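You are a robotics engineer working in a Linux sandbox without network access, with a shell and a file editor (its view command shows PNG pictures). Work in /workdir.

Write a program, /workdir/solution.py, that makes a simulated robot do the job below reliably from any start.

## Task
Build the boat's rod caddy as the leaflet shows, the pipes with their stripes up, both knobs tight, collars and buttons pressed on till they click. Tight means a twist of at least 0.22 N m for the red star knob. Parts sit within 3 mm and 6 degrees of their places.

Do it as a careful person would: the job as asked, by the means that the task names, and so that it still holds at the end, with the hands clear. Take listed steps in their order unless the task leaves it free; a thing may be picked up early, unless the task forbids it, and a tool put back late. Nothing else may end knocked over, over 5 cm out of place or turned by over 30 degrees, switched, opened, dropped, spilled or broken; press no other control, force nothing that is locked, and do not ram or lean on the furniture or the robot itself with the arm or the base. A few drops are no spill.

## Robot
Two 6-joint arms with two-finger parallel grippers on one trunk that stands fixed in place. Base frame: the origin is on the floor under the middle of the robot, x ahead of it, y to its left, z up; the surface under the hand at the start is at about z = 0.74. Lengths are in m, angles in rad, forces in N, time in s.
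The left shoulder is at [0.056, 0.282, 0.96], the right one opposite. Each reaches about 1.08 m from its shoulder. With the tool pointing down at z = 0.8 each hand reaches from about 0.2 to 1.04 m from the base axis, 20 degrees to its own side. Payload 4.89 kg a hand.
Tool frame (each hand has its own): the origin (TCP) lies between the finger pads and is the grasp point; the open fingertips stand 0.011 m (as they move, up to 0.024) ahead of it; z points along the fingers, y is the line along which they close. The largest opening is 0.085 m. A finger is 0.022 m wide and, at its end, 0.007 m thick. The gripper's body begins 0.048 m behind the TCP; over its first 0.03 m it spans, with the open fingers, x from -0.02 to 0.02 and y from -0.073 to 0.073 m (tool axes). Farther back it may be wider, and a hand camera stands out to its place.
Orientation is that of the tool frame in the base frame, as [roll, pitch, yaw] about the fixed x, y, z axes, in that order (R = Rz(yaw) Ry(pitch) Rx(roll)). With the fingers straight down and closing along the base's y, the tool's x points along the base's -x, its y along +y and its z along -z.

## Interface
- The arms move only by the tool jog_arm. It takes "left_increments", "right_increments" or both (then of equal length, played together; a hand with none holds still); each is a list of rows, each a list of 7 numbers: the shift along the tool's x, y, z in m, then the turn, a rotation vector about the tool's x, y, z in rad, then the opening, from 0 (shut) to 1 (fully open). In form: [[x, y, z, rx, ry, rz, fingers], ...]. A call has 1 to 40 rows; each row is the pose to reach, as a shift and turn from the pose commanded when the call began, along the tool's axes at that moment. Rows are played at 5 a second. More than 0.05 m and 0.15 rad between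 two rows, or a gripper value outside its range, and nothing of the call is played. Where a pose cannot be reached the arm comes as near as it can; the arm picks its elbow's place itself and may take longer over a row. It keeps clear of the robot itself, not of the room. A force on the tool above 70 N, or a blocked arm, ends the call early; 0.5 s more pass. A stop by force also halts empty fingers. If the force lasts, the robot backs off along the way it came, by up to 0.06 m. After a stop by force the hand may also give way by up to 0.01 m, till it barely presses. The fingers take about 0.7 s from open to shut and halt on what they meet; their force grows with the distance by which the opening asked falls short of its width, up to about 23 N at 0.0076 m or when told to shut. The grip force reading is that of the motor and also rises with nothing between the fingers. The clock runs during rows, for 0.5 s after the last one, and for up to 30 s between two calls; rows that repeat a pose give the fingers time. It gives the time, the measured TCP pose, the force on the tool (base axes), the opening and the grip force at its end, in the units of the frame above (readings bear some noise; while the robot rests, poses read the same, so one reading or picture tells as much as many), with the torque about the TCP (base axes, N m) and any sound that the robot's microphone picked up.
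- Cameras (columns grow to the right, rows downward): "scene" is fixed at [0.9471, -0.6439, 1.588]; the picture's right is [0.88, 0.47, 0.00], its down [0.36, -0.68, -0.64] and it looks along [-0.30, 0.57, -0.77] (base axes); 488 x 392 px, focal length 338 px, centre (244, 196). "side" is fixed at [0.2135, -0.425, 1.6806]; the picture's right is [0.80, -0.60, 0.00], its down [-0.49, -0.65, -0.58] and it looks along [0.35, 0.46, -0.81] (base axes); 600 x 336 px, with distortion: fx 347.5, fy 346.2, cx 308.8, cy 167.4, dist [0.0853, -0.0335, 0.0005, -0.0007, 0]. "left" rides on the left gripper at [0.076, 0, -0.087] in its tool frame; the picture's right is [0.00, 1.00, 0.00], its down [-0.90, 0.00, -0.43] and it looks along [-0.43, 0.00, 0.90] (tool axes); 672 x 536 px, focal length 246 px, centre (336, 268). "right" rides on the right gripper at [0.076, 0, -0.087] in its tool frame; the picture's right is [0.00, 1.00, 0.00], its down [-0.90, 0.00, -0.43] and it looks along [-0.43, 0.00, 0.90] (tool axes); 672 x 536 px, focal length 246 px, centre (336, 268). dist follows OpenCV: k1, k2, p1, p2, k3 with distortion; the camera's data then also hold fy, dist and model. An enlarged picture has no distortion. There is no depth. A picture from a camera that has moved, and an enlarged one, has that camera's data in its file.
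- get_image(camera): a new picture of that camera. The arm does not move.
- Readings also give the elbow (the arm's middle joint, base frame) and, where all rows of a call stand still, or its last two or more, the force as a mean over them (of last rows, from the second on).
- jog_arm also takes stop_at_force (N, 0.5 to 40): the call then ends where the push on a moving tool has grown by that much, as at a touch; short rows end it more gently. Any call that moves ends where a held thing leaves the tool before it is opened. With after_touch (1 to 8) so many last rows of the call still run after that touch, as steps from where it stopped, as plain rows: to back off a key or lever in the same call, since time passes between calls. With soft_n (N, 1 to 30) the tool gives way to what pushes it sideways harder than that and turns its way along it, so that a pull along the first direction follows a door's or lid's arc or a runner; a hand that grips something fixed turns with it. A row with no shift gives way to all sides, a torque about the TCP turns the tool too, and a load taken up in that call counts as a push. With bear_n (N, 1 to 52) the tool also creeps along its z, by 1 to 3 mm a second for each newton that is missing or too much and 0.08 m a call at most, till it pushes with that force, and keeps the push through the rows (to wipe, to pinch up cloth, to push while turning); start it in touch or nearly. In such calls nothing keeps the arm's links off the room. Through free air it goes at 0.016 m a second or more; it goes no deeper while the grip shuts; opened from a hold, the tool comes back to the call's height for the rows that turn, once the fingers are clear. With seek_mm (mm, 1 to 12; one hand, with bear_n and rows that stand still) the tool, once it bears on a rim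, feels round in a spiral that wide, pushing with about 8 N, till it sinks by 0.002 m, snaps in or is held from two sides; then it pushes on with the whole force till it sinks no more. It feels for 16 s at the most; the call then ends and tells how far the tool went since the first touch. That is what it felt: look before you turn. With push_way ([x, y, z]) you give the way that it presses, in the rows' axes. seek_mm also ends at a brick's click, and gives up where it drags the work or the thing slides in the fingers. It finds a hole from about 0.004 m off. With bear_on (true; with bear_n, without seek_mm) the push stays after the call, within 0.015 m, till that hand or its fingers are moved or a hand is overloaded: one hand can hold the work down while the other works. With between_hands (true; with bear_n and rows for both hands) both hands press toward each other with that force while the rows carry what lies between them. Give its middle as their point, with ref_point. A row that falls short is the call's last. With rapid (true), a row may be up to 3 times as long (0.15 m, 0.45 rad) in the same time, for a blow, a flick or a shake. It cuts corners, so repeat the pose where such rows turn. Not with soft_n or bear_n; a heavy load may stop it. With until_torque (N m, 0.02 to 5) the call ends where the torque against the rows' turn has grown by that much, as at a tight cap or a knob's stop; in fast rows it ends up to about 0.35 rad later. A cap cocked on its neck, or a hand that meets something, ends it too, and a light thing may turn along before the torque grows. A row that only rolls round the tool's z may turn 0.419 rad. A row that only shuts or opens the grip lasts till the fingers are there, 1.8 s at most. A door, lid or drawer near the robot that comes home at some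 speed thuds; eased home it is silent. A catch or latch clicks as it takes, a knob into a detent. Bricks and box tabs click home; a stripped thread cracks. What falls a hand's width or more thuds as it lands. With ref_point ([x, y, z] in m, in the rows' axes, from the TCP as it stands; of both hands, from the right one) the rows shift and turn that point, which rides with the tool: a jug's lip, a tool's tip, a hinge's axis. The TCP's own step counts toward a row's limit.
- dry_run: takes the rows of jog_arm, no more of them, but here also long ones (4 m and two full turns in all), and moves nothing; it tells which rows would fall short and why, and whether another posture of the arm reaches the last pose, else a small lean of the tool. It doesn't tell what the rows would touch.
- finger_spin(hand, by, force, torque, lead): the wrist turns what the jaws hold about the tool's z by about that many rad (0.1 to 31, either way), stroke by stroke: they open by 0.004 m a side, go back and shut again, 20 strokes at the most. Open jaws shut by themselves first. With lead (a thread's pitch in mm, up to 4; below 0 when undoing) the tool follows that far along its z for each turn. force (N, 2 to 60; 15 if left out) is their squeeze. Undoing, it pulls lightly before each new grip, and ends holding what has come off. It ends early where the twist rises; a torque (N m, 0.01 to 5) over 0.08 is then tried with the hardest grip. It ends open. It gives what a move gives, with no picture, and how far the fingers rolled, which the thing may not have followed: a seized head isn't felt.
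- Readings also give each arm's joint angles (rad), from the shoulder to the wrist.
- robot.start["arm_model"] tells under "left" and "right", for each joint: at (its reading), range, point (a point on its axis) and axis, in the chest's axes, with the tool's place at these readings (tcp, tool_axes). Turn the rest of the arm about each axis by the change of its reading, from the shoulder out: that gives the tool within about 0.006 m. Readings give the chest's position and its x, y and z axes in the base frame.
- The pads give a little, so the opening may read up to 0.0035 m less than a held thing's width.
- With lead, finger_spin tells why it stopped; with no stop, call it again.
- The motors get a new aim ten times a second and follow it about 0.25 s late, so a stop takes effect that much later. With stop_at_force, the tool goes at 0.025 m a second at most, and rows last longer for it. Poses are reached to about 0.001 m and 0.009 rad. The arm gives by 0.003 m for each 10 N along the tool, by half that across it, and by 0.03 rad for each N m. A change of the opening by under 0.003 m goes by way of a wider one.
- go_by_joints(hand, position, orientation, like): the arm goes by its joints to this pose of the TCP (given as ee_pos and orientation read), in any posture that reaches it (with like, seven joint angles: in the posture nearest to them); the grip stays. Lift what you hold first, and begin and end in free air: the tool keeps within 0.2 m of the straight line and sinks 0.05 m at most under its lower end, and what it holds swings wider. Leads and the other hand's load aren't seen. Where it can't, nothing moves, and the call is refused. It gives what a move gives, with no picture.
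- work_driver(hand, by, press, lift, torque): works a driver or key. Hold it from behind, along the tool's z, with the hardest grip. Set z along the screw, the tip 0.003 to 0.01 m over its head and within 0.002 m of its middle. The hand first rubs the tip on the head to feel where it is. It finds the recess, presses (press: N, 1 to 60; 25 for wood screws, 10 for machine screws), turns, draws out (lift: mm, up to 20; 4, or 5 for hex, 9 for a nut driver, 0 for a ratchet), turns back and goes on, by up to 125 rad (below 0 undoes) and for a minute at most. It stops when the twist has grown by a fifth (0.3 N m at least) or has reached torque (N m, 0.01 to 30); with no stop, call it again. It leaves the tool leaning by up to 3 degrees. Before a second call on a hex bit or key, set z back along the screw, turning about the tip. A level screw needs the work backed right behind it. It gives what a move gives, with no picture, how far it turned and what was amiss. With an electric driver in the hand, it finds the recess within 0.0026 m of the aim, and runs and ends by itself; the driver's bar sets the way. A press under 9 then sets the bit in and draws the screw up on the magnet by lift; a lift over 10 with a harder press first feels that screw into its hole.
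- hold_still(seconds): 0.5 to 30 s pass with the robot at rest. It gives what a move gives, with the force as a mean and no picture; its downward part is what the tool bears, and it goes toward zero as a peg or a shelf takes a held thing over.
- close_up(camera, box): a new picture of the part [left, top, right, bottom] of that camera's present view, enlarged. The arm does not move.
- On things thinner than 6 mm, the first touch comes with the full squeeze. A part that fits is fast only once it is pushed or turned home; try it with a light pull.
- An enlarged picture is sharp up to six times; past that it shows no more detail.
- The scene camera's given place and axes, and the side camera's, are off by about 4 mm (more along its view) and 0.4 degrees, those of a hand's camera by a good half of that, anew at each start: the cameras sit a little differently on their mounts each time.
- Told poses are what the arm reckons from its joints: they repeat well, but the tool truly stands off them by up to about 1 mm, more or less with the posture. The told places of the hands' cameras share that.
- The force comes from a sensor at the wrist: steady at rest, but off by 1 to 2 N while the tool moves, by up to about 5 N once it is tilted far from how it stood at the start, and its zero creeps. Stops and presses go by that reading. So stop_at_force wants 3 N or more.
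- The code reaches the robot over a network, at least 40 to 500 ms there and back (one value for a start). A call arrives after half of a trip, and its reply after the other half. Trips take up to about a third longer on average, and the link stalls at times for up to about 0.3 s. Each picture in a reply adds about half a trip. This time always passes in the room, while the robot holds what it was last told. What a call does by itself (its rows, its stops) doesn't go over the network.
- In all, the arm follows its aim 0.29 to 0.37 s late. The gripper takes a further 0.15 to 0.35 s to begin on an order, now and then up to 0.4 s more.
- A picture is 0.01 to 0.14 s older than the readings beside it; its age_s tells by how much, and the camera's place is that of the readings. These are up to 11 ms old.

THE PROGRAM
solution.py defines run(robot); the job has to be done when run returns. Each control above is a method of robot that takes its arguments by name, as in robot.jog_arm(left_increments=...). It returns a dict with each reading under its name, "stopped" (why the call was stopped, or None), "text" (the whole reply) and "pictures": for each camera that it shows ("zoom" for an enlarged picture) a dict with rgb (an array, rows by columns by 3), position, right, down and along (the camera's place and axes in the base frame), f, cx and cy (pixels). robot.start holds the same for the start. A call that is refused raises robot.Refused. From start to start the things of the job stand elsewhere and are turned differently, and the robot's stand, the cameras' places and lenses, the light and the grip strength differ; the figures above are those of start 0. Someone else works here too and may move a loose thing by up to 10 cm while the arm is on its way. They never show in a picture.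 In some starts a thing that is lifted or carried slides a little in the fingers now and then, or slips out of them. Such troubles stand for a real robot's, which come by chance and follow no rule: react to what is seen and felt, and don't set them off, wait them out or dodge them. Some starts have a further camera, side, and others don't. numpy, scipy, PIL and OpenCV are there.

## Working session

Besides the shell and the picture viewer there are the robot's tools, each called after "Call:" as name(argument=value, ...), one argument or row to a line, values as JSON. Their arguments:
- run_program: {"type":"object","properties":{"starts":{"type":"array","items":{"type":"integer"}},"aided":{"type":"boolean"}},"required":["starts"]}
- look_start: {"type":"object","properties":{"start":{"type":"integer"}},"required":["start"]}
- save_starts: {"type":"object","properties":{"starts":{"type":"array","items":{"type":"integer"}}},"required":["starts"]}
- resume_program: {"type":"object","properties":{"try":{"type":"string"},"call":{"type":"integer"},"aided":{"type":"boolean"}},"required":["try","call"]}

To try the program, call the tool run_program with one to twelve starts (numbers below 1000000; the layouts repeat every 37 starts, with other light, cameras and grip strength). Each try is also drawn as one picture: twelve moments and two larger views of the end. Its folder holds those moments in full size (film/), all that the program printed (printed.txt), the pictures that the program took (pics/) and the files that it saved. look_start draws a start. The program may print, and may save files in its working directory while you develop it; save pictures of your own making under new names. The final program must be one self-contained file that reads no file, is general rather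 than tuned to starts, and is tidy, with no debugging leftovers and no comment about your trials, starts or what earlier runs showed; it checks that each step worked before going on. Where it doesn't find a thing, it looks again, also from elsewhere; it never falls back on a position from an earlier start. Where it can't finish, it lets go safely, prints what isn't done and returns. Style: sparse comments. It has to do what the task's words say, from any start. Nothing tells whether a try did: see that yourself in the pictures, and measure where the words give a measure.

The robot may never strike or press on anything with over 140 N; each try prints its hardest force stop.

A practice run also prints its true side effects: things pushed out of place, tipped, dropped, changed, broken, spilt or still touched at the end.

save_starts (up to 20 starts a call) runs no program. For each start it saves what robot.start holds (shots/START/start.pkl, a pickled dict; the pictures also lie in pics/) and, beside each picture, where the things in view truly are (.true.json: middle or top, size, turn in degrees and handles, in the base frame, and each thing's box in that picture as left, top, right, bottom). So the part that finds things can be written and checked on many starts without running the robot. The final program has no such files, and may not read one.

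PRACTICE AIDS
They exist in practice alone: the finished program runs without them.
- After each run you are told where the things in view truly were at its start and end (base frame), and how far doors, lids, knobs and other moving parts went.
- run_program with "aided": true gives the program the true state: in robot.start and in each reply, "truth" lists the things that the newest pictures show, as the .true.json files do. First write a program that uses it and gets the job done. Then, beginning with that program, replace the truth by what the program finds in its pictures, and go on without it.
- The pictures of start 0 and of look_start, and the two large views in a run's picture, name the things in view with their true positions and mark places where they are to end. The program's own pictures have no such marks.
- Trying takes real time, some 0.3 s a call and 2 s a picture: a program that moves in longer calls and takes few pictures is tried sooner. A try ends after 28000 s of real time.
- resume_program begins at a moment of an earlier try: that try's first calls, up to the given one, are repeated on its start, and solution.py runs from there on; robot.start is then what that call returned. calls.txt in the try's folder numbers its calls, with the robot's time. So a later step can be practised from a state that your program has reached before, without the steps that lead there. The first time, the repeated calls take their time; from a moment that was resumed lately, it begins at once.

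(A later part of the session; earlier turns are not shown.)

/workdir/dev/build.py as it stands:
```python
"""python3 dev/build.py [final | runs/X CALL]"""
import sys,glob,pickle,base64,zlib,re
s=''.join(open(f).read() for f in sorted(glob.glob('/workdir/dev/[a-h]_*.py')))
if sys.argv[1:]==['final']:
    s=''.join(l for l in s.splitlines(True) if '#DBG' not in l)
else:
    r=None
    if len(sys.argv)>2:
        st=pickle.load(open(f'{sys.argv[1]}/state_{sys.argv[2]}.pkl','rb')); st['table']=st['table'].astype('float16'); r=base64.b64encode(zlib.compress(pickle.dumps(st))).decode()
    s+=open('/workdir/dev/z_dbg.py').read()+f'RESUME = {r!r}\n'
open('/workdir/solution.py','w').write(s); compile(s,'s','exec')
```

```bash
cd /workdir; wc -l dev/[a-h]_*.py dev/z_dbg.py dev/build.py; cat dev/a_shapes.py dev/b_view.py
```

```text
  201 dev/a_shapes.py
  188 dev/b_view.py
  161 dev/c_find.py
  215 dev/d_arm.py
  104 dev/e_plan.py
  483 dev/f_job.py
   29 dev/z_dbg.py
   11 dev/build.py
 1392 total
"""Builds the rod caddy: buttons, cups, posts, yoke, knobs, sheath, lure cup, pipes, collars."""
import itertools
from collections import namedtuple
from functools import lru_cache

import cv2
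import numpy as np
from scipy.optimize import least_squares
from scipy.spatial import ConvexHull
from scipy.spatial.transform import Rotation

TABLE = 0.74
MM = 0.001
WIDEST = 0.085
UP = np.array([0.0, 0.0, 1.0])
DOWN = np.diag([-1.0, 1.0, -1.0])


class Trouble(Exception):
    """A step could not be done."""


# ---------------------------------------------------------------- poses

def frame(position=(0, 0, 0), rotation=np.eye(3)):
    pose = np.eye(4)
    pose[:3, :3], pose[:3, 3] = rotation, position
    return pose


def upright(x, y, z, yaw=0.0):
    return frame((x, y, z), Rotation.from_euler('z', yaw).as_matrix())


def apply(pose, points):
    return points @ pose[:3, :3].T + pose[:3, 3]


def shifted(pose, by):
    return frame(pose[:3, 3] + by, pose[:3, :3])


def nudged(pose, step):
    """The pose moved by a shift and a rotation vector in its own axes."""
    return pose @ frame(step[:3], Rotation.from_rotvec(step[3:]).as_matrix())


def step_between(a, b):
    relative = np.linalg.inv(a) @ b
    return np.r_[relative[:3, 3], Rotation.from_matrix(relative[:3, :3]).as_rotvec()]


def heading(pose):
    return np.arctan2(-pose[0, 1], pose[1, 1])


def wrap(angle, period=2 * np.pi):
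    return (angle + period / 2) % period - period / 2


def apart(a, b):
    return np.linalg.norm(a[:2, 3] - b[:2, 3])


# ---------------------------------------------------------------- shapes (given in mm)

def ring(r, z, x=0, y=0, lobes=0):
    a = np.linspace(0, 2 * np.pi, 40, endpoint=False)
    r = r + lobes * np.cos(5 * a)
    return np.c_[x + r * np.cos(a), y + r * np.sin(a), np.full(len(a), z)] * MM


def oblong(half_x, half_y, z, y=0, corner=0):
    a = np.linspace(0, np.pi / 2, 4 if corner else 1)
    points = [(sx * (half_x - corner) + corner * np.cos(t + k * np.pi / 2),
               y + sy * (half_y - corner) + corner * np.sin(t + k * np.pi / 2), z)
              for k, (sx, sy) in enumerate(((1, 1), (-1, 1), (-1, -1), (1, -1))) for t in a]
    return np.array(points) * MM


def lathe(*profile, x=0, y=0):
    return np.vstack([ring(r, z, x, y) for r, z in profile])


def slab(half_x, half_y, low, high, corner=0):
    return np.vstack([oblong(half_x, half_y, z, corner=corner) for z in (low, high)])


def block(xs, ys, zs):
    return np.array(list(itertools.product(xs, ys, zs))) * MM


def around(points, margin, pitch):
    """Points at even steps round the outline that the points have from above, set out by the margin."""
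    corners = points[ConvexHull(points[:, :2]).vertices, :2]
    sides = np.roll(corners, -1, 0) - corners
    lengths = np.linalg.norm(sides, axis=1)
    count = max(int(lengths.sum() / pitch), 10)
    way = (np.arange(count) + 0.5) / count * lengths.sum()
    k = np.searchsorted(np.cumsum(lengths), way)
    along = sides[k] / lengths[k, None]
    return corners[k] + along * (way - (np.cumsum(lengths) - lengths)[k])[:, None] + margin * along[:, ::-1] * [1, -1]


def layers(outline, heights):
    return np.array([(x, y, z) for z in heights for x, y in outline])


class Shape:
    """Convex solids, and closed lines drawn on them. A flat thing is seen by its lines alone."""

    def __init__(self, colours, solids, lines=(), flat=False):
        self.colours, self.solids, self.lines = colours.split(), solids, lines
        self.outlined = () if flat else solids
        self.planes = [np.unique(ConvexHull(s).equations.round(6), axis=0) for s in solids]
        self.points = np.vstack(solids)
        self.height = self.points[:, 2].max()
        self.radius = np.hypot(*self.points[:, :2].T).max()
        skin = []
        for solid in solids[:1] if flat else solids:
            low, high = solid[:, 2].min(), solid[:, 2].max()
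            heights = [high] if flat else np.arange(high - MM, low + 4 * MM, -0.022)
            skin.append(layers(around(solid, -3.5 * MM, 0.02), heights))
        self.skin = np.vstack(skin)
        centres = layers(around(self.points, -4 * MM, 0.014), np.arange(6 * MM, self.height, 0.012))
        self.balls = np.c_[centres, np.full(len(centres), 6 * MM)]


SOCKETS = (125, 50, -25)
PINS = [(-43, 87.5), (-43, 12.5), (-43, -62.5)]
STUDS = (200, -200)
SHEATH_HOLE, LURE_HOLE, WEB = -80, -135, 12.5
PIPE_FOOT, BASE_TOP, PIN_TOP, YOKE_SEAT, YOKE_TOP, STUD_TOP = 14.5, 22, 32, 107, 119, 130

SHAPES = {
    'button': Shape('yellow', [lathe((6.5, 0), (6.5, 11)), lathe((10, 11), (10, 16.8), (8.8, 18))]),
    'cup': Shape('blue', [lathe((24.5, 0), (24.7, 28))], [ring(24.7, 28), ring(22.5, 28)]),
    'post': Shape('black shade pale', [lathe((12, 0), (12, 85))], [ring(12, 85), ring(4.4, 85)]),
    'knob': Shape('red', [lathe((17.5, 0), (17.5, 15))],
                  [ring(16.7, 15.4, lobes=1.7), ring(8.5, 15.7), ring(5, 15.7)], flat=True),
    'sheath': Shape('green', [slab(19, 12, 0, 66), slab(23, 15.8, 66, 80)],
                    [oblong(23, 15.8, 80), oblong(16, 9, 80)]),
    'lure': Shape('orange', [lathe((21, 0), (21, 61)), lathe((26.1, 61), (26.1, 73))],
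                  [ring(26.1, 73), ring(18, 73)]),
    'pipe': Shape('pale', [lathe((20.2, 0), (21.05, 1), (21.05, 164))],
                  [ring(21.05, 164), ring(17.5, 164.3), ring(21.05, 130), ring(21.05, 136)]),
    'collar': Shape('black shade', [lathe((24.25, 0), (24.25, 15.5)), lathe((24.25, 15.5), (27.9, 27))],
                    [ring(27.9, 27), ring(25.3, 27)]),
    'yoke': Shape('pale', [slab(29, 220, 0, 12, corner=10)],
                  [oblong(29, 220, 12, corner=10), oblong(19.5, 12.5, 12, y=SHEATH_HOLE)]
                  + [ring(21.45, 12, y=y) for y in SOCKETS + (LURE_HOLE,)]
                  + [ring(4.3, 12, y=y) for y in STUDS], flat=True),
    'base': Shape('pale', [slab(56, 230, 0, BASE_TOP, corner=12)]
                  + [lathe((4, BASE_TOP), (4, STUD_TOP), y=y) for y in STUDS],
                  [oblong(56, 230, BASE_TOP, corner=12)]
                  + [ring(24.8, BASE_TOP, y=y) for y in SOCKETS], flat=True),
    'leaflet': Shape('pale', [slab(148.5, 210, 0, 7)], [oblong(148.5, 210, 7)], flat=True),
}


def fingertip(opening):
    """How far the fingertips stand ahead of the TCP."""
    return np.sqrt(0.0575 ** 2 - (opening / 2 - 0.0055) ** 2) - 0.033


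@lru_cache(maxsize=None)
def hand_shape(opening_mm):
    """What of a hand its camera sees."""
    inner, tip = opening_mm / 2, fingertip(opening_mm * MM) / MM
    solids = [block((-20, 20), (-38, 38), (-52, -80))]
    for s in (1, -1):
        joint = block((-18, 18), (s * (inner + 1), s * (inner + 34)), (tip - 46, tip - 58))
        solids += [block((-11, 11), (s * inner, s * (inner + 7.5)), (tip, tip - 38)),
                   block((-11, 11), (s * (inner + 4), s * (inner + 13.5)), (tip - 6, tip - 46)),
                   np.vstack([block((-14, 14), (s * (inner + 4), s * (inner + 16)), (tip - 30,)), joint]),
                   np.vstack([joint, block((-20, 20), (s * 6, s * (64 + 0.11 * opening_mm)), (-58, -92))])]
    return Shape('black', solids)


def hand_balls(opening):
    """Balls (x, y, z, radius) that fill a hand."""
    inner, tip = opening / MM / 2, fingertip(opening) / MM
    balls = [(0, 0, -68, 24), (0, 0, -125, 44), (0, 0, -165, 46), (0, 0, -205, 50),
             (-42, 0, -102, 28), (80, 0, -99, 28), (55, 0, -112, 20)]
    for s in (1, -1):
        balls += [(x, s * (inner + 3.7), tip - 3, 3.8) for x in (-8, 0, 8)]
        balls += [(x, s * (inner + 7), tip - z, 7) for x in (-6, 6) for z in (12, 22, 32)]
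        balls += [(0, s * (inner + 16), tip - 52, 21), (0, s * 22, -68, 24), (0, s * (46 + inner / 5), -70, 24)]
    return np.array(balls) * MM


class Thing:
    def __init__(self, kind, pose):
        self.kind, self.pose = kind, pose

    @property
    def shape(self):
        return SHAPES[self.kind]

    def points(self):
        return apply(self.pose, self.shape.points)


# ---------------------------------------------------------------- pictures

COLOURS = {'table': (0, -0.01, -0.01), 'shade': (-0.05, -0.05, -0.16), 'pale': (-0.14, 0.05, 0.03),
           'black': (-0.12, 0.13, -0.17), 'blue': (-0.32, 0.35, -0.08), 'green': (-0.47, -0.15, -0.06),
           'yellow': (-0.03, -0.45, 0.05), 'orange': (0.38, -0.26, -0.06), 'red': (0.4, 0.03, -0.02)}
EDGE_CONTRAST = 0.4


def numbered(colours):
    return [list(COLOURS).index(colour) for colour in colours]


def hidden(eye, points, shape, pose, margin):
    """Which points the shape, grown by the margin, hides from the eye."""
    inverse = np.linalg.inv(pose)
    eye = apply(inverse, eye)
    rays = apply(inverse, points) - eye
    covered = np.zeros(len(points), bool)
    for planes in shape.planes:
        gap = margin - planes[:, :3] @ eye - planes[:, 3]
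        rate = rays @ planes[:, :3].T
        t = gap / np.where(abs(rate) < 1e-9, 1e-9, rate)
        enter = np.where(rate < -1e-9, t, 0).max(1)
        leave = np.where(rate < -1e-9, 1, t).min(1)
        covered |= np.maximum(enter, 0) < np.minimum(leave, 1)
    return covered


class View:
    """A hand camera's picture with the pose and opening of that hand."""

    def __init__(self, picture, tool, opening, mount=np.zeros(6)):
        self.rgb = cv2.GaussianBlur(picture['rgb'].astype(np.float32), (0, 0), 0.8)
        self.size = np.array(self.rgb.shape[1::-1])
        self.root = np.sqrt(self.rgb + 4)
        axes = Rotation.from_matrix(np.array([picture[k] for k in ('right', 'down', 'along')]).T)
        self.told = frame(picture['position'], axes.as_matrix())
        self.f, self.centre = picture['f'], np.array([picture['cx'], picture['cy']]) - 0.5
        self.tool, self.hand = tool, hand_shape(round(opening / MM))
        self.remount(mount)

    def name_colours(self, table):
        """Gives each pixel the nearest of the colours, which are reckoned from the table's."""
        red, green, blue = np.log((self.rgb + 4) / (table + 4)).transpose(2, 0, 1)
        dark = np.maximum(-green, 0)
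        tint = np.dstack([red - green - 0.08 * dark, blue - green - 0.22 * dark, 0.2 * green])
        self.colours = np.argmin([((tint - c) ** 2).sum(2) for c in COLOURS.values()], 0).astype(np.uint8)

    def colours_at(self, points):
        column, row = np.clip(self.project(points).round(), 0, self.size - 1).astype(int).T
        return self.colours[row, column]

    def remount(self, mount):
        self.camera = nudged(self.told, mount)
        self.eye = self.camera[:3, 3]

    def project(self, points):
        local = (points - self.eye) @ self.camera[:3, :3]
        return local[..., :2] / np.maximum(local[..., 2:], 1e-3) * self.f + self.centre

    def inside(self, pixels, border=2):
        return np.all((pixels > border) & (pixels < self.size - 1 - border), -1)

    def sample(self, image, pixels):
        flat = pixels.reshape(-1, pixels.shape[-2], 2).astype(np.float32)
        values = cv2.remap(image, flat, None, cv2.INTER_LINEAR, borderMode=cv2.BORDER_REPLICATE)
        return values.reshape(pixels.shape[:-1] + image.shape[2:])

    def sees(self, points, others):
        seen = self.inside(self.project(points), 6) & ~hidden(self.eye, points, self.hand, self.tool, MM)
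        pixels = self.project(points)
        for other in others if seen.any() else ():
            box = self.project(other.points())
            behind = seen & np.all((pixels > box.min(0) - 4) & (pixels < box.max(0) + 4), 1)
            if behind.any():
                seen[behind] = ~hidden(self.eye, points[behind], other.shape, other.pose, 0.3 * MM)
        return seen

    def edges(self, thing, others):
        """Points on the thing's visible edges, and the edges' normals in the picture."""
        shape, loops = thing.shape, list(thing.shape.lines)
        for solid in shape.outlined:
            pixels = self.project(apply(thing.pose, solid)).astype(np.float32)
            loops.append(solid[cv2.convexHull(pixels, returnPoints=False)[:, 0]])
        a, b = np.vstack(loops), np.vstack([np.roll(loop, -1, 0) for loop in loops])
        run = self.project(apply(thing.pose, b)) - self.project(apply(thing.pose, a))
        length = np.maximum(np.linalg.norm(run, axis=1), 1e-6)
        count = np.clip(length // 6, 1, 100).astype(int)
        edge = np.repeat(np.arange(len(a)), count)
        along = np.concatenate([(np.arange(n) + 0.5) / n for n in count])
        points = apply(thing.pose, a[edge] + (b - a)[edge] * along[:, None])
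        normals = (run[:, ::-1] * [1, -1] / length[:, None])[edge]
        seen = self.sees(points, [other for other in others if other is not thing])
        seen[seen] = ~hidden(self.eye, points[seen], shape, thing.pose, -0.15 * MM)
        return points[seen], normals[seen]

    def contrast(self, pixels, normals):
        step = self.sample(self.root, pixels + normals) - self.sample(self.root, pixels - normals)
        return np.linalg.norm(step, axis=-1)

    def nearest_edges(self, pixels, normals, reach):
        """How far along each normal the best edge lies, and whether there is one."""
        t = np.arange(-reach - 0.5, reach + 0.6, 0.5)
        strength = self.contrast(pixels[:, None] + normals[:, None] * t[:, None], normals[:, None])
        left, middle, right = strength[:, :-2], strength[:, 1:-1], strength[:, 2:]
        peaks = np.where((middle >= left) & (middle >= right), middle, 0)
        best = np.argmax(np.sqrt(peaks) * np.exp(-0.5 * (t[1:-1] / reach) ** 2), 1)
        pick = np.arange(len(pixels)), best
        bend = np.minimum(left[pick] - 2 * middle[pick] + right[pick], -1e-6)
        offset = t[1:-1][best] + 0.25 * (left[pick] - right[pick]) / bend
        return offset, peaks[pick] > EDGE_CONTRAST


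def match_edges(view, things, others, reach):
    """Edge points of the things with the picture's lines that they belong on, and how many were sought."""
    points, normals = map(np.vstack, zip(*(view.edges(thing, others) for thing in things)))
    if len(points) == 0:
        return points, normals, np.zeros(0), 0
    pixels = view.project(points)
    offset, found = view.nearest_edges(pixels, normals, reach)
    level = (pixels * normals).sum(1) + offset
    return points[found], normals[found], level[found], len(points)


def misfit(view, match, move):
    points, normals, level, _ = match
    return (view.project(apply(move, points)) * normals).sum(1) - level


def softened(errors, scale):
    return np.sign(errors) * scale * np.sqrt(np.log1p((errors / scale) ** 2))


def move_about(pivot, step):
    return nudged(pivot, step) @ np.linalg.inv(pivot)


def grid(x=None, y=None, z=None, roll=None, pitch=None, yaw=None):
    """All steps within the given (extent, pitch) of each freedom."""
    ticks = [np.arange(-round(a[0] / a[1]), round(a[0] / a[1]) + 1) * a[1] if a else [0.0]
             for a in (x, y, z, roll, pitch, yaw)]
    return np.array(list(itertools.product(*ticks)))


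def search(views, things, others, pivot, steps):
    """Moves the things by that step about the pivot which lays their edges best on the pictures'."""
    turns = Rotation.from_rotvec(steps[:, 3:]).as_matrix()
    score = np.zeros(len(steps))
    for view in views:
        points, normals = map(np.vstack, zip(*(view.edges(thing, others) for thing in things)))
        every = len(points) // 120 + 1
        local, normals = apply(np.linalg.inv(pivot), points[::every]), normals[::every]
        if len(local):
            moved = apply(pivot, local @ turns.transpose(0, 2, 1) + steps[:, None, :3])
            score += every * np.sqrt(np.minimum(view.contrast(view.project(moved), 1.5 * normals), 3)).sum(1)
    move = move_about(pivot, steps[np.argmax(score)])
    for thing in things:
        thing.pose = move @ thing.pose


def refine(views, things, others, pivot, spread, reaches=(3, 2, 1.5)):
    """Fits the things as one body to the edges, each freedom about the pivot held back by its spread.
    Returns the share of their visible edges that match."""
    starts, spread = [thing.pose for thing in things], np.asarray(spread, float)
    free, x = np.diag(spread)[spread > 0], np.zeros(np.count_nonzero(spread))
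    for reach in reaches:
        matches = [match_edges(view, things, others, reach) for view in views]
        back = np.linalg.inv(move_about(pivot, x @ free))

        def errors(x):
            move = move_about(pivot, x @ free) @ back
            return np.concatenate([misfit(view, match, move) for view, match in zip(views, matches)])

        x = least_squares(lambda x: np.r_[softened(errors(x), reach / 3), x], x, max_nfev=8).x
        for thing, start in zip(things, starts):
            thing.pose = move_about(pivot, x @ free) @ start
    return np.sum(abs(errors(x)) < 1.2) / max(20, sum(match[3] for match in matches))


def colour_share(views, thing, others):
    """How much of the thing's visible skin has its colour; None if too little is visible."""
    points, others = apply(thing.pose, thing.shape.skin), [other for other in others if other is not thing]
    colours = np.concatenate([view.colours_at(points[view.sees(points, others)]) for view in views])
    if len(colours) < 0.5 * len(points):
        return None
    return np.isin(colours, numbered(thing.shape.colours)).mean()
```

```bash
cd /workdir; cat dev/c_find.py dev/d_arm.py
```

```text
# ---------------------------------------------------------------- finding things

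PITCH = 0.004
AREA = np.stack(np.meshgrid(np.arange(0.36, 1.36, PITCH), np.arange(-0.62, 0.92, PITCH), indexing='ij'), -1)
ON_TABLE = (0.003, 0.003, 0, 0, 0, 0.05)


def resting(kind, lean, level=TABLE, roll=0.0):
    """The pose of a thing that rests at the origin, turned about its axis and then leant over."""
    turn = Rotation.from_euler('zy', [roll, lean]).as_matrix()
    points = SHAPES[kind].points @ turn.T
    middle = (points.min(0) + points.max(0)) / 2 if lean else np.zeros(3)
    return frame((-middle[0], -middle[1], level - points[:, 2].min()), turn)


def footing(thing):
    """The upright frame under a thing's middle."""
    x, y, _ = apply(thing.pose, np.array([0, 0, thing.shape.height / 2]))
    return upright(x, y, thing.points()[:, 2].min(), heading(thing.pose))


def stands(thing):
    return thing.pose[2, 2] > 0.95


class Census:
    """What colours several views show at each place over the table, where nothing known is in the way."""

    def __init__(self, views, known):
        self.views, self.layers = views, {}
        self.pictures = [view.colours.copy() for view in views]
        for view, picture in zip(views, self.pictures):
            for shape, pose in [(view.hand, view.tool)] + [(thing.shape, thing.pose) for thing in known]:
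                for solid in shape.solids:
                    points = apply(pose, solid)
                    if ((points - view.eye) @ view.camera[:3, 2]).min() > 0.005:
                        cv2.fillConvexPoly(picture, cv2.convexHull(view.project(points).astype(np.int32)), len(COLOURS))

    def counts(self, z):
        level = round((z - TABLE) / 0.006)
        if level not in self.layers:
            counts = np.zeros((len(COLOURS) + 1, AREA[..., 0].size), np.int16)
            points = np.c_[AREA.reshape(-1, 2), np.full(counts.shape[1], TABLE + 0.006 * level)]
            for view, picture in zip(self.views, self.pictures):
                pixels = view.project(points)
                shown = np.flatnonzero(view.inside(pixels))
                column, row = pixels[shown].round().astype(int).T
                counts[picture[row, column], shown] += 1
            counts[-1] = counts[:-1].sum(0)
            self.layers[level] = counts.reshape(-1, *AREA.shape[:2])
        return self.layers[level]

    def cover(self, colours, points):
        """For each place, how much of the points, moved there, lies on one of the colours."""
        wanted = numbered(colours) + [-1]
        total = sum(np.roll(self.counts(z)[wanted], (-round(x / PITCH), -round(y / PITCH)), (1, 2))
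                    for x, y, z in points)
        return total[:-1].sum(0) / (total[-1] + 0.3 * len(points))

    def table(self):
        """How far inside the table's edge each place lies."""
        wood = (self.cover(['table'], [(0, 0, TABLE)]) > 0.55).astype(np.uint8)
        wood = cv2.morphologyEx(wood, cv2.MORPH_OPEN, np.ones((5, 5), np.uint8))
        outlines = cv2.findContours(wood, cv2.RETR_EXTERNAL, cv2.CHAIN_APPROX_SIMPLE)[0]
        top = cv2.fillConvexPoly(0 * wood, cv2.convexHull(max(outlines, key=cv2.contourArea)), 1)
        return (cv2.distanceTransform(top, cv2.DIST_L2, 5) - cv2.distanceTransform(1 - top, cv2.DIST_L2, 5)) * PITCH

    def places(self, kind, rests, table):
        """The poses, best first, at which a thing's colour stands out from the table around it."""
        shape, scores = SHAPES[kind], []
        for pose in rests:
            points, skin = apply(pose, shape.points), apply(pose, shape.skin)
            tiers = np.array_split(skin[np.argsort(skin[:, 2], kind='stable')], 3 if shape.height > 0.06 and shape.outlined else 1)
            score = np.prod([self.cover(shape.colours, tier) for tier in tiers], 0) ** (3 / len(tiers))
            halo = layers(around(points, 0.01, 0.03), [points[:, 2].min()])
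            scores.append(score * (0.05 + self.cover(['table', 'shade'], halo)))
        best, rest = np.max(scores, 0) * (table > 0.08 * shape.height - 0.005), np.argmax(scores, 0)
        while best.max() > 0.004:
            at = np.unravel_index(np.argmax(best), best.shape)
            yield shifted(rests[rest[at]], [*AREA[at], 0])
            best[np.linalg.norm(AREA - AREA[at], axis=2) < 0.028] = 0


def track(views, thing, others, within=0.006):
    """Fits a resting thing afresh. Returns how well the pictures bear it out, from 0 to 1."""
    far = (within, within / 6)
    turn = {'knob': (0.63, 0.09), 'sheath': (0.2, 0.05)}.get(thing.kind)
    if not stands(thing) or thing.shape.radius > 0.1:
        turn = (within / max(thing.shape.radius, thing.shape.height / 2),) * np.array([1, 0.25])
        turn = tuple(turn)
    search(views, [thing], others, footing(thing), grid(far, far, yaw=turn))
    edges = refine(views, [thing], others, footing(thing), ON_TABLE if turn else ON_TABLE[:5] + (0,))
    return edges * min(1, 0.2 + (colour_share(views, thing, others) or 0))


def overlaps(thing, others):
    inner = apply(thing.pose, thing.shape.skin)
    return any(np.mean(np.any([(apply(np.linalg.inv(other.pose), inner) @ p[:, :3].T + p[:, 3]).max(1) < 0
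                               for p in other.shape.planes], 0)) > 0.05 for other in others)


def find(views, table, kind, count, known, rests):
    """Up to so many more things of a kind, each in one of the poses at rest."""
    trials, found = [], []
    for pose in itertools.islice(Census(views, known).places(kind, rests, table), 12):
        for flip in (0, np.pi) if kind in ('base', 'yoke') or abs(pose[2, 2]) < 0.3 else (0,):
            thing = Thing(kind, pose)
            thing.pose = move_about(footing(thing), np.r_[0, 0, 0, 0, 0, flip]) @ pose
            if not overlaps(thing, known):
                best = sorted(views, key=lambda view: -len(view.edges(thing, known)[0]))[:6]
                trials.append((track(best, thing, known, 0.01), thing))
        found = []
        for quality, thing in sorted(trials, key=lambda trial: -trial[0]):
            if quality > BORNE_OUT and len(found) < count and not overlaps(thing, known + found):
                found.append(thing)
                least = quality
        if len(found) == count and least > 0.55:
            break
    DEBUG(kind, trials) #DBG
    return found


BORNE_OUT = 0.35
COUNTS = {'base': 1, 'yoke': 1, 'leaflet': 1, 'pipe': 3, 'sheath': 1, 'lure': 1, 'cup': 3, 'collar': 3,
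          'post': 2, 'knob': 2, 'button': 3}


def standing(kind):
    widest, lean = (0.6, -1.03) if kind == 'leaflet' else (np.pi / 2, 0)
    step = {'base': 0.04, 'yoke': 0.04, 'leaflet': 0.04, 'sheath': 0.26}.get(kind, np.pi)
    return [upright(0, 0, 0, yaw) @ resting(kind, lean) for yaw in np.arange(-widest, widest, step)]


def calibrate(arms_views, boards):
    """Fits how the cameras sit on the hands, together with the boards' places. Returns the mounts."""
    starts = [board.pose for board in boards]
    count = 6 * len(arms_views)
    spread = np.r_[np.tile([0.002] * 3 + [0.004] * 3, len(arms_views)), np.tile([0.01, 0.01, 0.05], len(boards))]

    def arrange(x):
        for views, mount in zip(arms_views, (x * spread)[:count].reshape(-1, 6)):
            for view in views:
                view.remount(mount)
        for board, start, (a, b, turn) in zip(boards, starts, (x * spread)[count:].reshape(-1, 3)):
            board.pose = nudged(start, np.r_[a, b, 0, 0, 0, turn])

    x = np.zeros(len(spread))
    for reach in (6, 4, 3, 2, 1.5):
        matches = [(view, board, np.linalg.inv(board.pose), match_edges(view, [board], boards, reach))
                   for views in arms_views for view in views for board in boards]

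        def residuals(x):
            arrange(x)
            errors = np.concatenate([misfit(view, match, board.pose @ back) for view, board, back, match in matches])
            return np.r_[softened(errors, reach / 3), x]

        x = least_squares(residuals, x, max_nfev=6).x
        arrange(x)
    return (x * spread)[:count].reshape(-1, 6)


# ---------------------------------------------------------------- arms
# A stance is a tool pose as (x, y, z, yaw, lean): the fingers close along a level line and lean about it.

def poses_of(stances):
    stances = np.atleast_2d(stances)
    poses = np.tile(np.eye(4), (len(stances), 1, 1))
    turns = Rotation.from_euler('yz', np.c_[-stances[:, 4], stances[:, 3]]).as_matrix()
    poses[:, :3, :3], poses[:, :3, 3] = turns @ DOWN, stances[:, :3]
    return poses


def stance_of(pose):
    yaw = heading(pose)
    return np.r_[pose[:3, 3], yaw, np.arctan2(pose[:2, 2] @ [np.cos(yaw), np.sin(yaw)], -pose[2, 2])]


def raised(stance, by):
    return stance + np.array([0, 0, by, 0, 0])


def posture(hub, poses):
    """For each tool pose: the reach to spare, the last joint's angle, and balls along wrist and forearm."""
    along = poses[:, :3, 2]
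    wrist = poses[:, :3, 3] - 0.242 * along
    x, y, _ = (wrist - hub).T
    inward = 0.134 * np.sign(hub[1])
    swing = np.arctan2(y, x) + np.arcsin(np.clip(inward / np.hypot(x, y), -1, 1))
    out = np.c_[np.cos(swing), np.sin(swing), 0 * swing]
    across = np.cross(UP, out)
    link = np.cross(across, along)
    sine = np.linalg.norm(link, axis=1)
    link /= np.maximum(sine, 1e-6)[:, None]
    knee = wrist + 0.1 * link
    end = knee + inward * across
    span = np.linalg.norm(end - hub, axis=1)
    rise = np.arcsin((end - hub)[:, 2] / span) + np.arccos(np.clip((span ** 2 + 0.027) / (0.85 * span), -1, 1))
    elbow = hub + 0.425 * (np.cos(rise)[:, None] * out + np.sin(rise)[:, None] * UP)
    x_axis = poses[:, :3, 0]
    roll = np.arctan2((np.cross(link, x_axis) * along).sum(1), (link * x_axis).sum(1))
    spare = np.where((abs(roll) < ROLL_LIMIT) & (sine > 0.4) & (span > 0.25), 0.815 - span, -1)
    centres = [wrist, wrist - 0.035 * along, wrist + 0.05 * link, knee, knee + 0.035 * link, (knee + end) / 2]
    centres += [end + share * (elbow - end) for share in (0, 0.15, 0.3, 0.5, 0.75)]
    return spare, roll, np.concatenate([np.stack(centres, 1), np.full((len(poses), len(centres), 1), 0.06)], 2)


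ROLL_LIMIT = 2.97
ROOMY = 0.04
NO_LOAD = np.zeros((0, 4))


def carried(part, in_hand):
    return np.c_[apply(in_hand, part.shape.balls[:, :3]), part.shape.balls[:, 3]]


def clearance(balls, things):
    """How near, up to ROOMY, each row of balls comes to each thing or what is under it, and to the table."""
    flat = balls.reshape(-1, 4)
    table = np.full((len(things) + 1, len(flat)), ROOMY)
    table[-1] = np.minimum(flat[:, 2] - TABLE - flat[:, 3], ROOMY)
    for gaps, thing in zip(table, things):
        points = thing.points()
        reach = flat[:, 3:] + ROOMY
        near = np.flatnonzero(np.all(flat[:, :3] - reach < points.max(0), 1)
                              & np.all(flat[:, :2] + reach > points.min(0)[:2], 1))
        local = apply(np.linalg.inv(thing.pose), flat[near, :3])
        for planes in thing.shape.planes if len(near) else ():
            planes = planes[planes[:, :3] @ thing.pose[2, :3] > -0.5]
            gaps[near] = np.minimum(gaps[near], (local @ planes[:, :3].T + planes[:, 3]).max(1) - flat[near, 3])
    return table.reshape(-1, *balls.shape[:2]).min(2).T


def legs(waypoints, stride, eased=True):
    """Stances along the waypoints, no more than a stride and a row's turn apart."""
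    stances = [waypoints[0]]
    for a, b in zip(waypoints, waypoints[1:]):
        rows = max(np.linalg.norm((b - a)[:3]) / stride, np.linalg.norm((b - a)[3:]) / 0.14)
        if rows > 1e-3:
            steps = np.ones(int(rows) + 1)
            if eased and rows > 0.5:
                steps = np.r_[0.5, steps[:int(np.ceil(rows)) - 1], 0.5]
            stances += [a + (b - a) * share for share in np.cumsum(steps) / steps.sum()]
    return np.array(stances)


class Arm:
    def __init__(self, robot, name):
        self.robot, self.name, self.reading = robot, name, robot.start
        self.side = 1 if name == 'left' else -1
        self.hub = np.array([0.06, 0.42 * self.side, 0.96])
        self.aim, self.asked, self.mount = self.pose, WIDEST, np.zeros(6)
        self.held = self.in_hand = self.width = self.table_colour = None

    def read(self, what):
        return np.array(self.reading[f'{self.name}_{what}'])

    @property
    def pose(self):
        return frame(self.read('ee_pos'), Rotation.from_euler('xyz', self.read('orientation')).as_matrix())

    @property
    def opening(self):
        return float(self.read('grip_width'))

    def heard(self, sound):
        return any(line.startswith('heard') and sound in line for line in self.reading['text'].split('\n'))

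    def look(self, box):
        picture = self.robot.close_up(camera=self.name, box=list(box))['pictures']['zoom']
        view = View(picture, self.pose, self.opening, self.mount)
        view.n = self.robot._n #DBG
        if self.table_colour is not None:
            view.name_colours(self.table_colour)
        return view

    def play(self, poses, **options):
        """Runs through the poses, five a second. Returns whether the tool got to the last."""
        for first in range(0, len(poses), 40):
            rows, turn = [], np.zeros(3)
            for pose in poses[first:first + 40]:
                step = step_between(self.aim, pose)
                if np.linalg.norm(step[3:] - turn) > np.pi:
                    step[3:] *= 1 - 2 * np.pi / np.linalg.norm(step[3:])
                turn = step[3:]
                rows.append([*step.tolist(), float(self.asked / WIDEST)])
            self.reading = self.robot.jog_arm(**{f'{self.name}_increments': rows}, **options)
            arrived = not self.reading['stopped'] and np.linalg.norm((self.pose - pose)[:3, 3]) < 0.012
            self.aim = pose if arrived else self.pose
            if self.held:
                self.held.pose = self.pose @ self.in_hand
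                if self.opening < self.width - 0.005:
                    lost, self.held = self.held, None
                    raise Trouble(f'the {lost.kind} left the fingers')
            if not arrived:
                return False
        return True

    def line(self, goal, stride=0.03):
        """Poses from the present aim straight to the goal."""
        move, turn = (goal - self.aim)[:3, 3], step_between(self.aim, goal)[3:]
        rows = int(max(np.linalg.norm(move) / stride, np.linalg.norm(turn) / 0.14)) + 1
        return [shifted(nudged(self.aim, np.r_[0, 0, 0, turn * share]), move * share)
                for share in np.arange(1, rows + 1) / rows]

    def settle(self, goal, within=0.4 * MM, tries=3):
        """Brings the measured pose to the goal, in free air."""
        for _ in range(tries):
            self.aim = self.pose
            self.play(self.line(goal) + [goal])
            error = step_between(self.pose, goal)
            if np.linalg.norm(error[:3]) < within and np.linalg.norm(error[3:]) < 10 * within:
                break

    def fingers(self, opening):
        self.asked = min(opening, WIDEST)
        self.play([self.aim] * 2)

    def room(self, poses, things, opening, load=NO_LOAD):
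        """The reach to spare and the clearances at each pose."""
        spare, _, links = posture(self.hub, poses)
        balls = np.vstack([hand_balls(opening), load])
        placed = np.tile(balls, (len(poses), 1, 1))
        placed[..., :3] = np.einsum('pij,nj->pni', poses[:, :3, :3], balls[:, :3]) + poses[:, None, :3, 3]
        gaps = np.full((len(poses), len(things) + 1), -1.0)
        if (spare > 0).any():
            gaps[spare > 0] = clearance(np.concatenate([placed, links], 1)[spare > 0], things)
        return spare, gaps

    def ceiling(self, stance):
        """How far the tool can rise from the stance."""
        rises = np.arange(0, 0.5, 0.005)
        spare = posture(self.hub, poses_of([raised(stance, rise) for rise in rises]))[0]
        return rises[max(np.argmax(np.r_[spare, -1] < 0) - 1, 0)]

    def route(self, start, goal, things, opening, load, floor=0.0):
        """Waypoints to the goal: straight up, across with room to spare, straight down."""
        goal = np.array(goal, float)
        rolls = posture(self.hub, poses_of([start, goal]))[1]
        turn = rolls[0] - rolls[1]
        goal[3] = start[3] + turn + wrap(goal[3] - start[3] - turn)
        ends = [(end, self.ceiling(end)) for end in (start, goal)]
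        levels = np.arange(max(min(start[2], goal[2]), floor), 1.26, 0.015)
        dice = np.random.default_rng(0)

        def over(level):
            return [raised(end, np.clip(level - end[2], 0, most)) for end, most in ends]

        def detour(size):
            level = dice.choice(levels)
            a, b = over(level)
            middle = [a + (b - a) * share for share in np.sort(dice.uniform(-0.2, 1.2, 2).clip(0, 1))]
            for point in middle:
                point[:2] += size * (dice.normal(0, 0.1, 2) + dice.uniform(0, 0.3) * (self.hub - point[:3])[:2])
                point[2] = level
            return [a, *middle, b]

        for margin in (0.025, 0.014, 0.006):
            for way in itertools.chain(map(over, levels), map(detour, np.linspace(0.2, 1, 150))):
                poses = poses_of(legs(way, 0.012, eased=False))
                if posture(self.hub, poses)[0].min() > 0:
                    if self.room(poses, things, opening, load)[1].min() > margin:
                        return [start, *way, goal]
        return None

    def travel(self, goal, things, floor=0.0):
        load = carried(self.held, self.in_hand) if self.held else NO_LOAD
        things = [thing for thing in things if thing is not self.held]
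        way = self.route(stance_of(self.pose), goal, things, max(self.asked, self.opening), load, floor)
        if way is None:
            raise Trouble(f'the {self.name} arm finds no free way')
        self.aim = self.pose
        poses = list(poses_of(legs(way, 0.026 if self.held else 0.045)))
        if not self.play(poses + poses[-1:]):
            raise Trouble(f'the {self.name} arm was stopped on its way')
```

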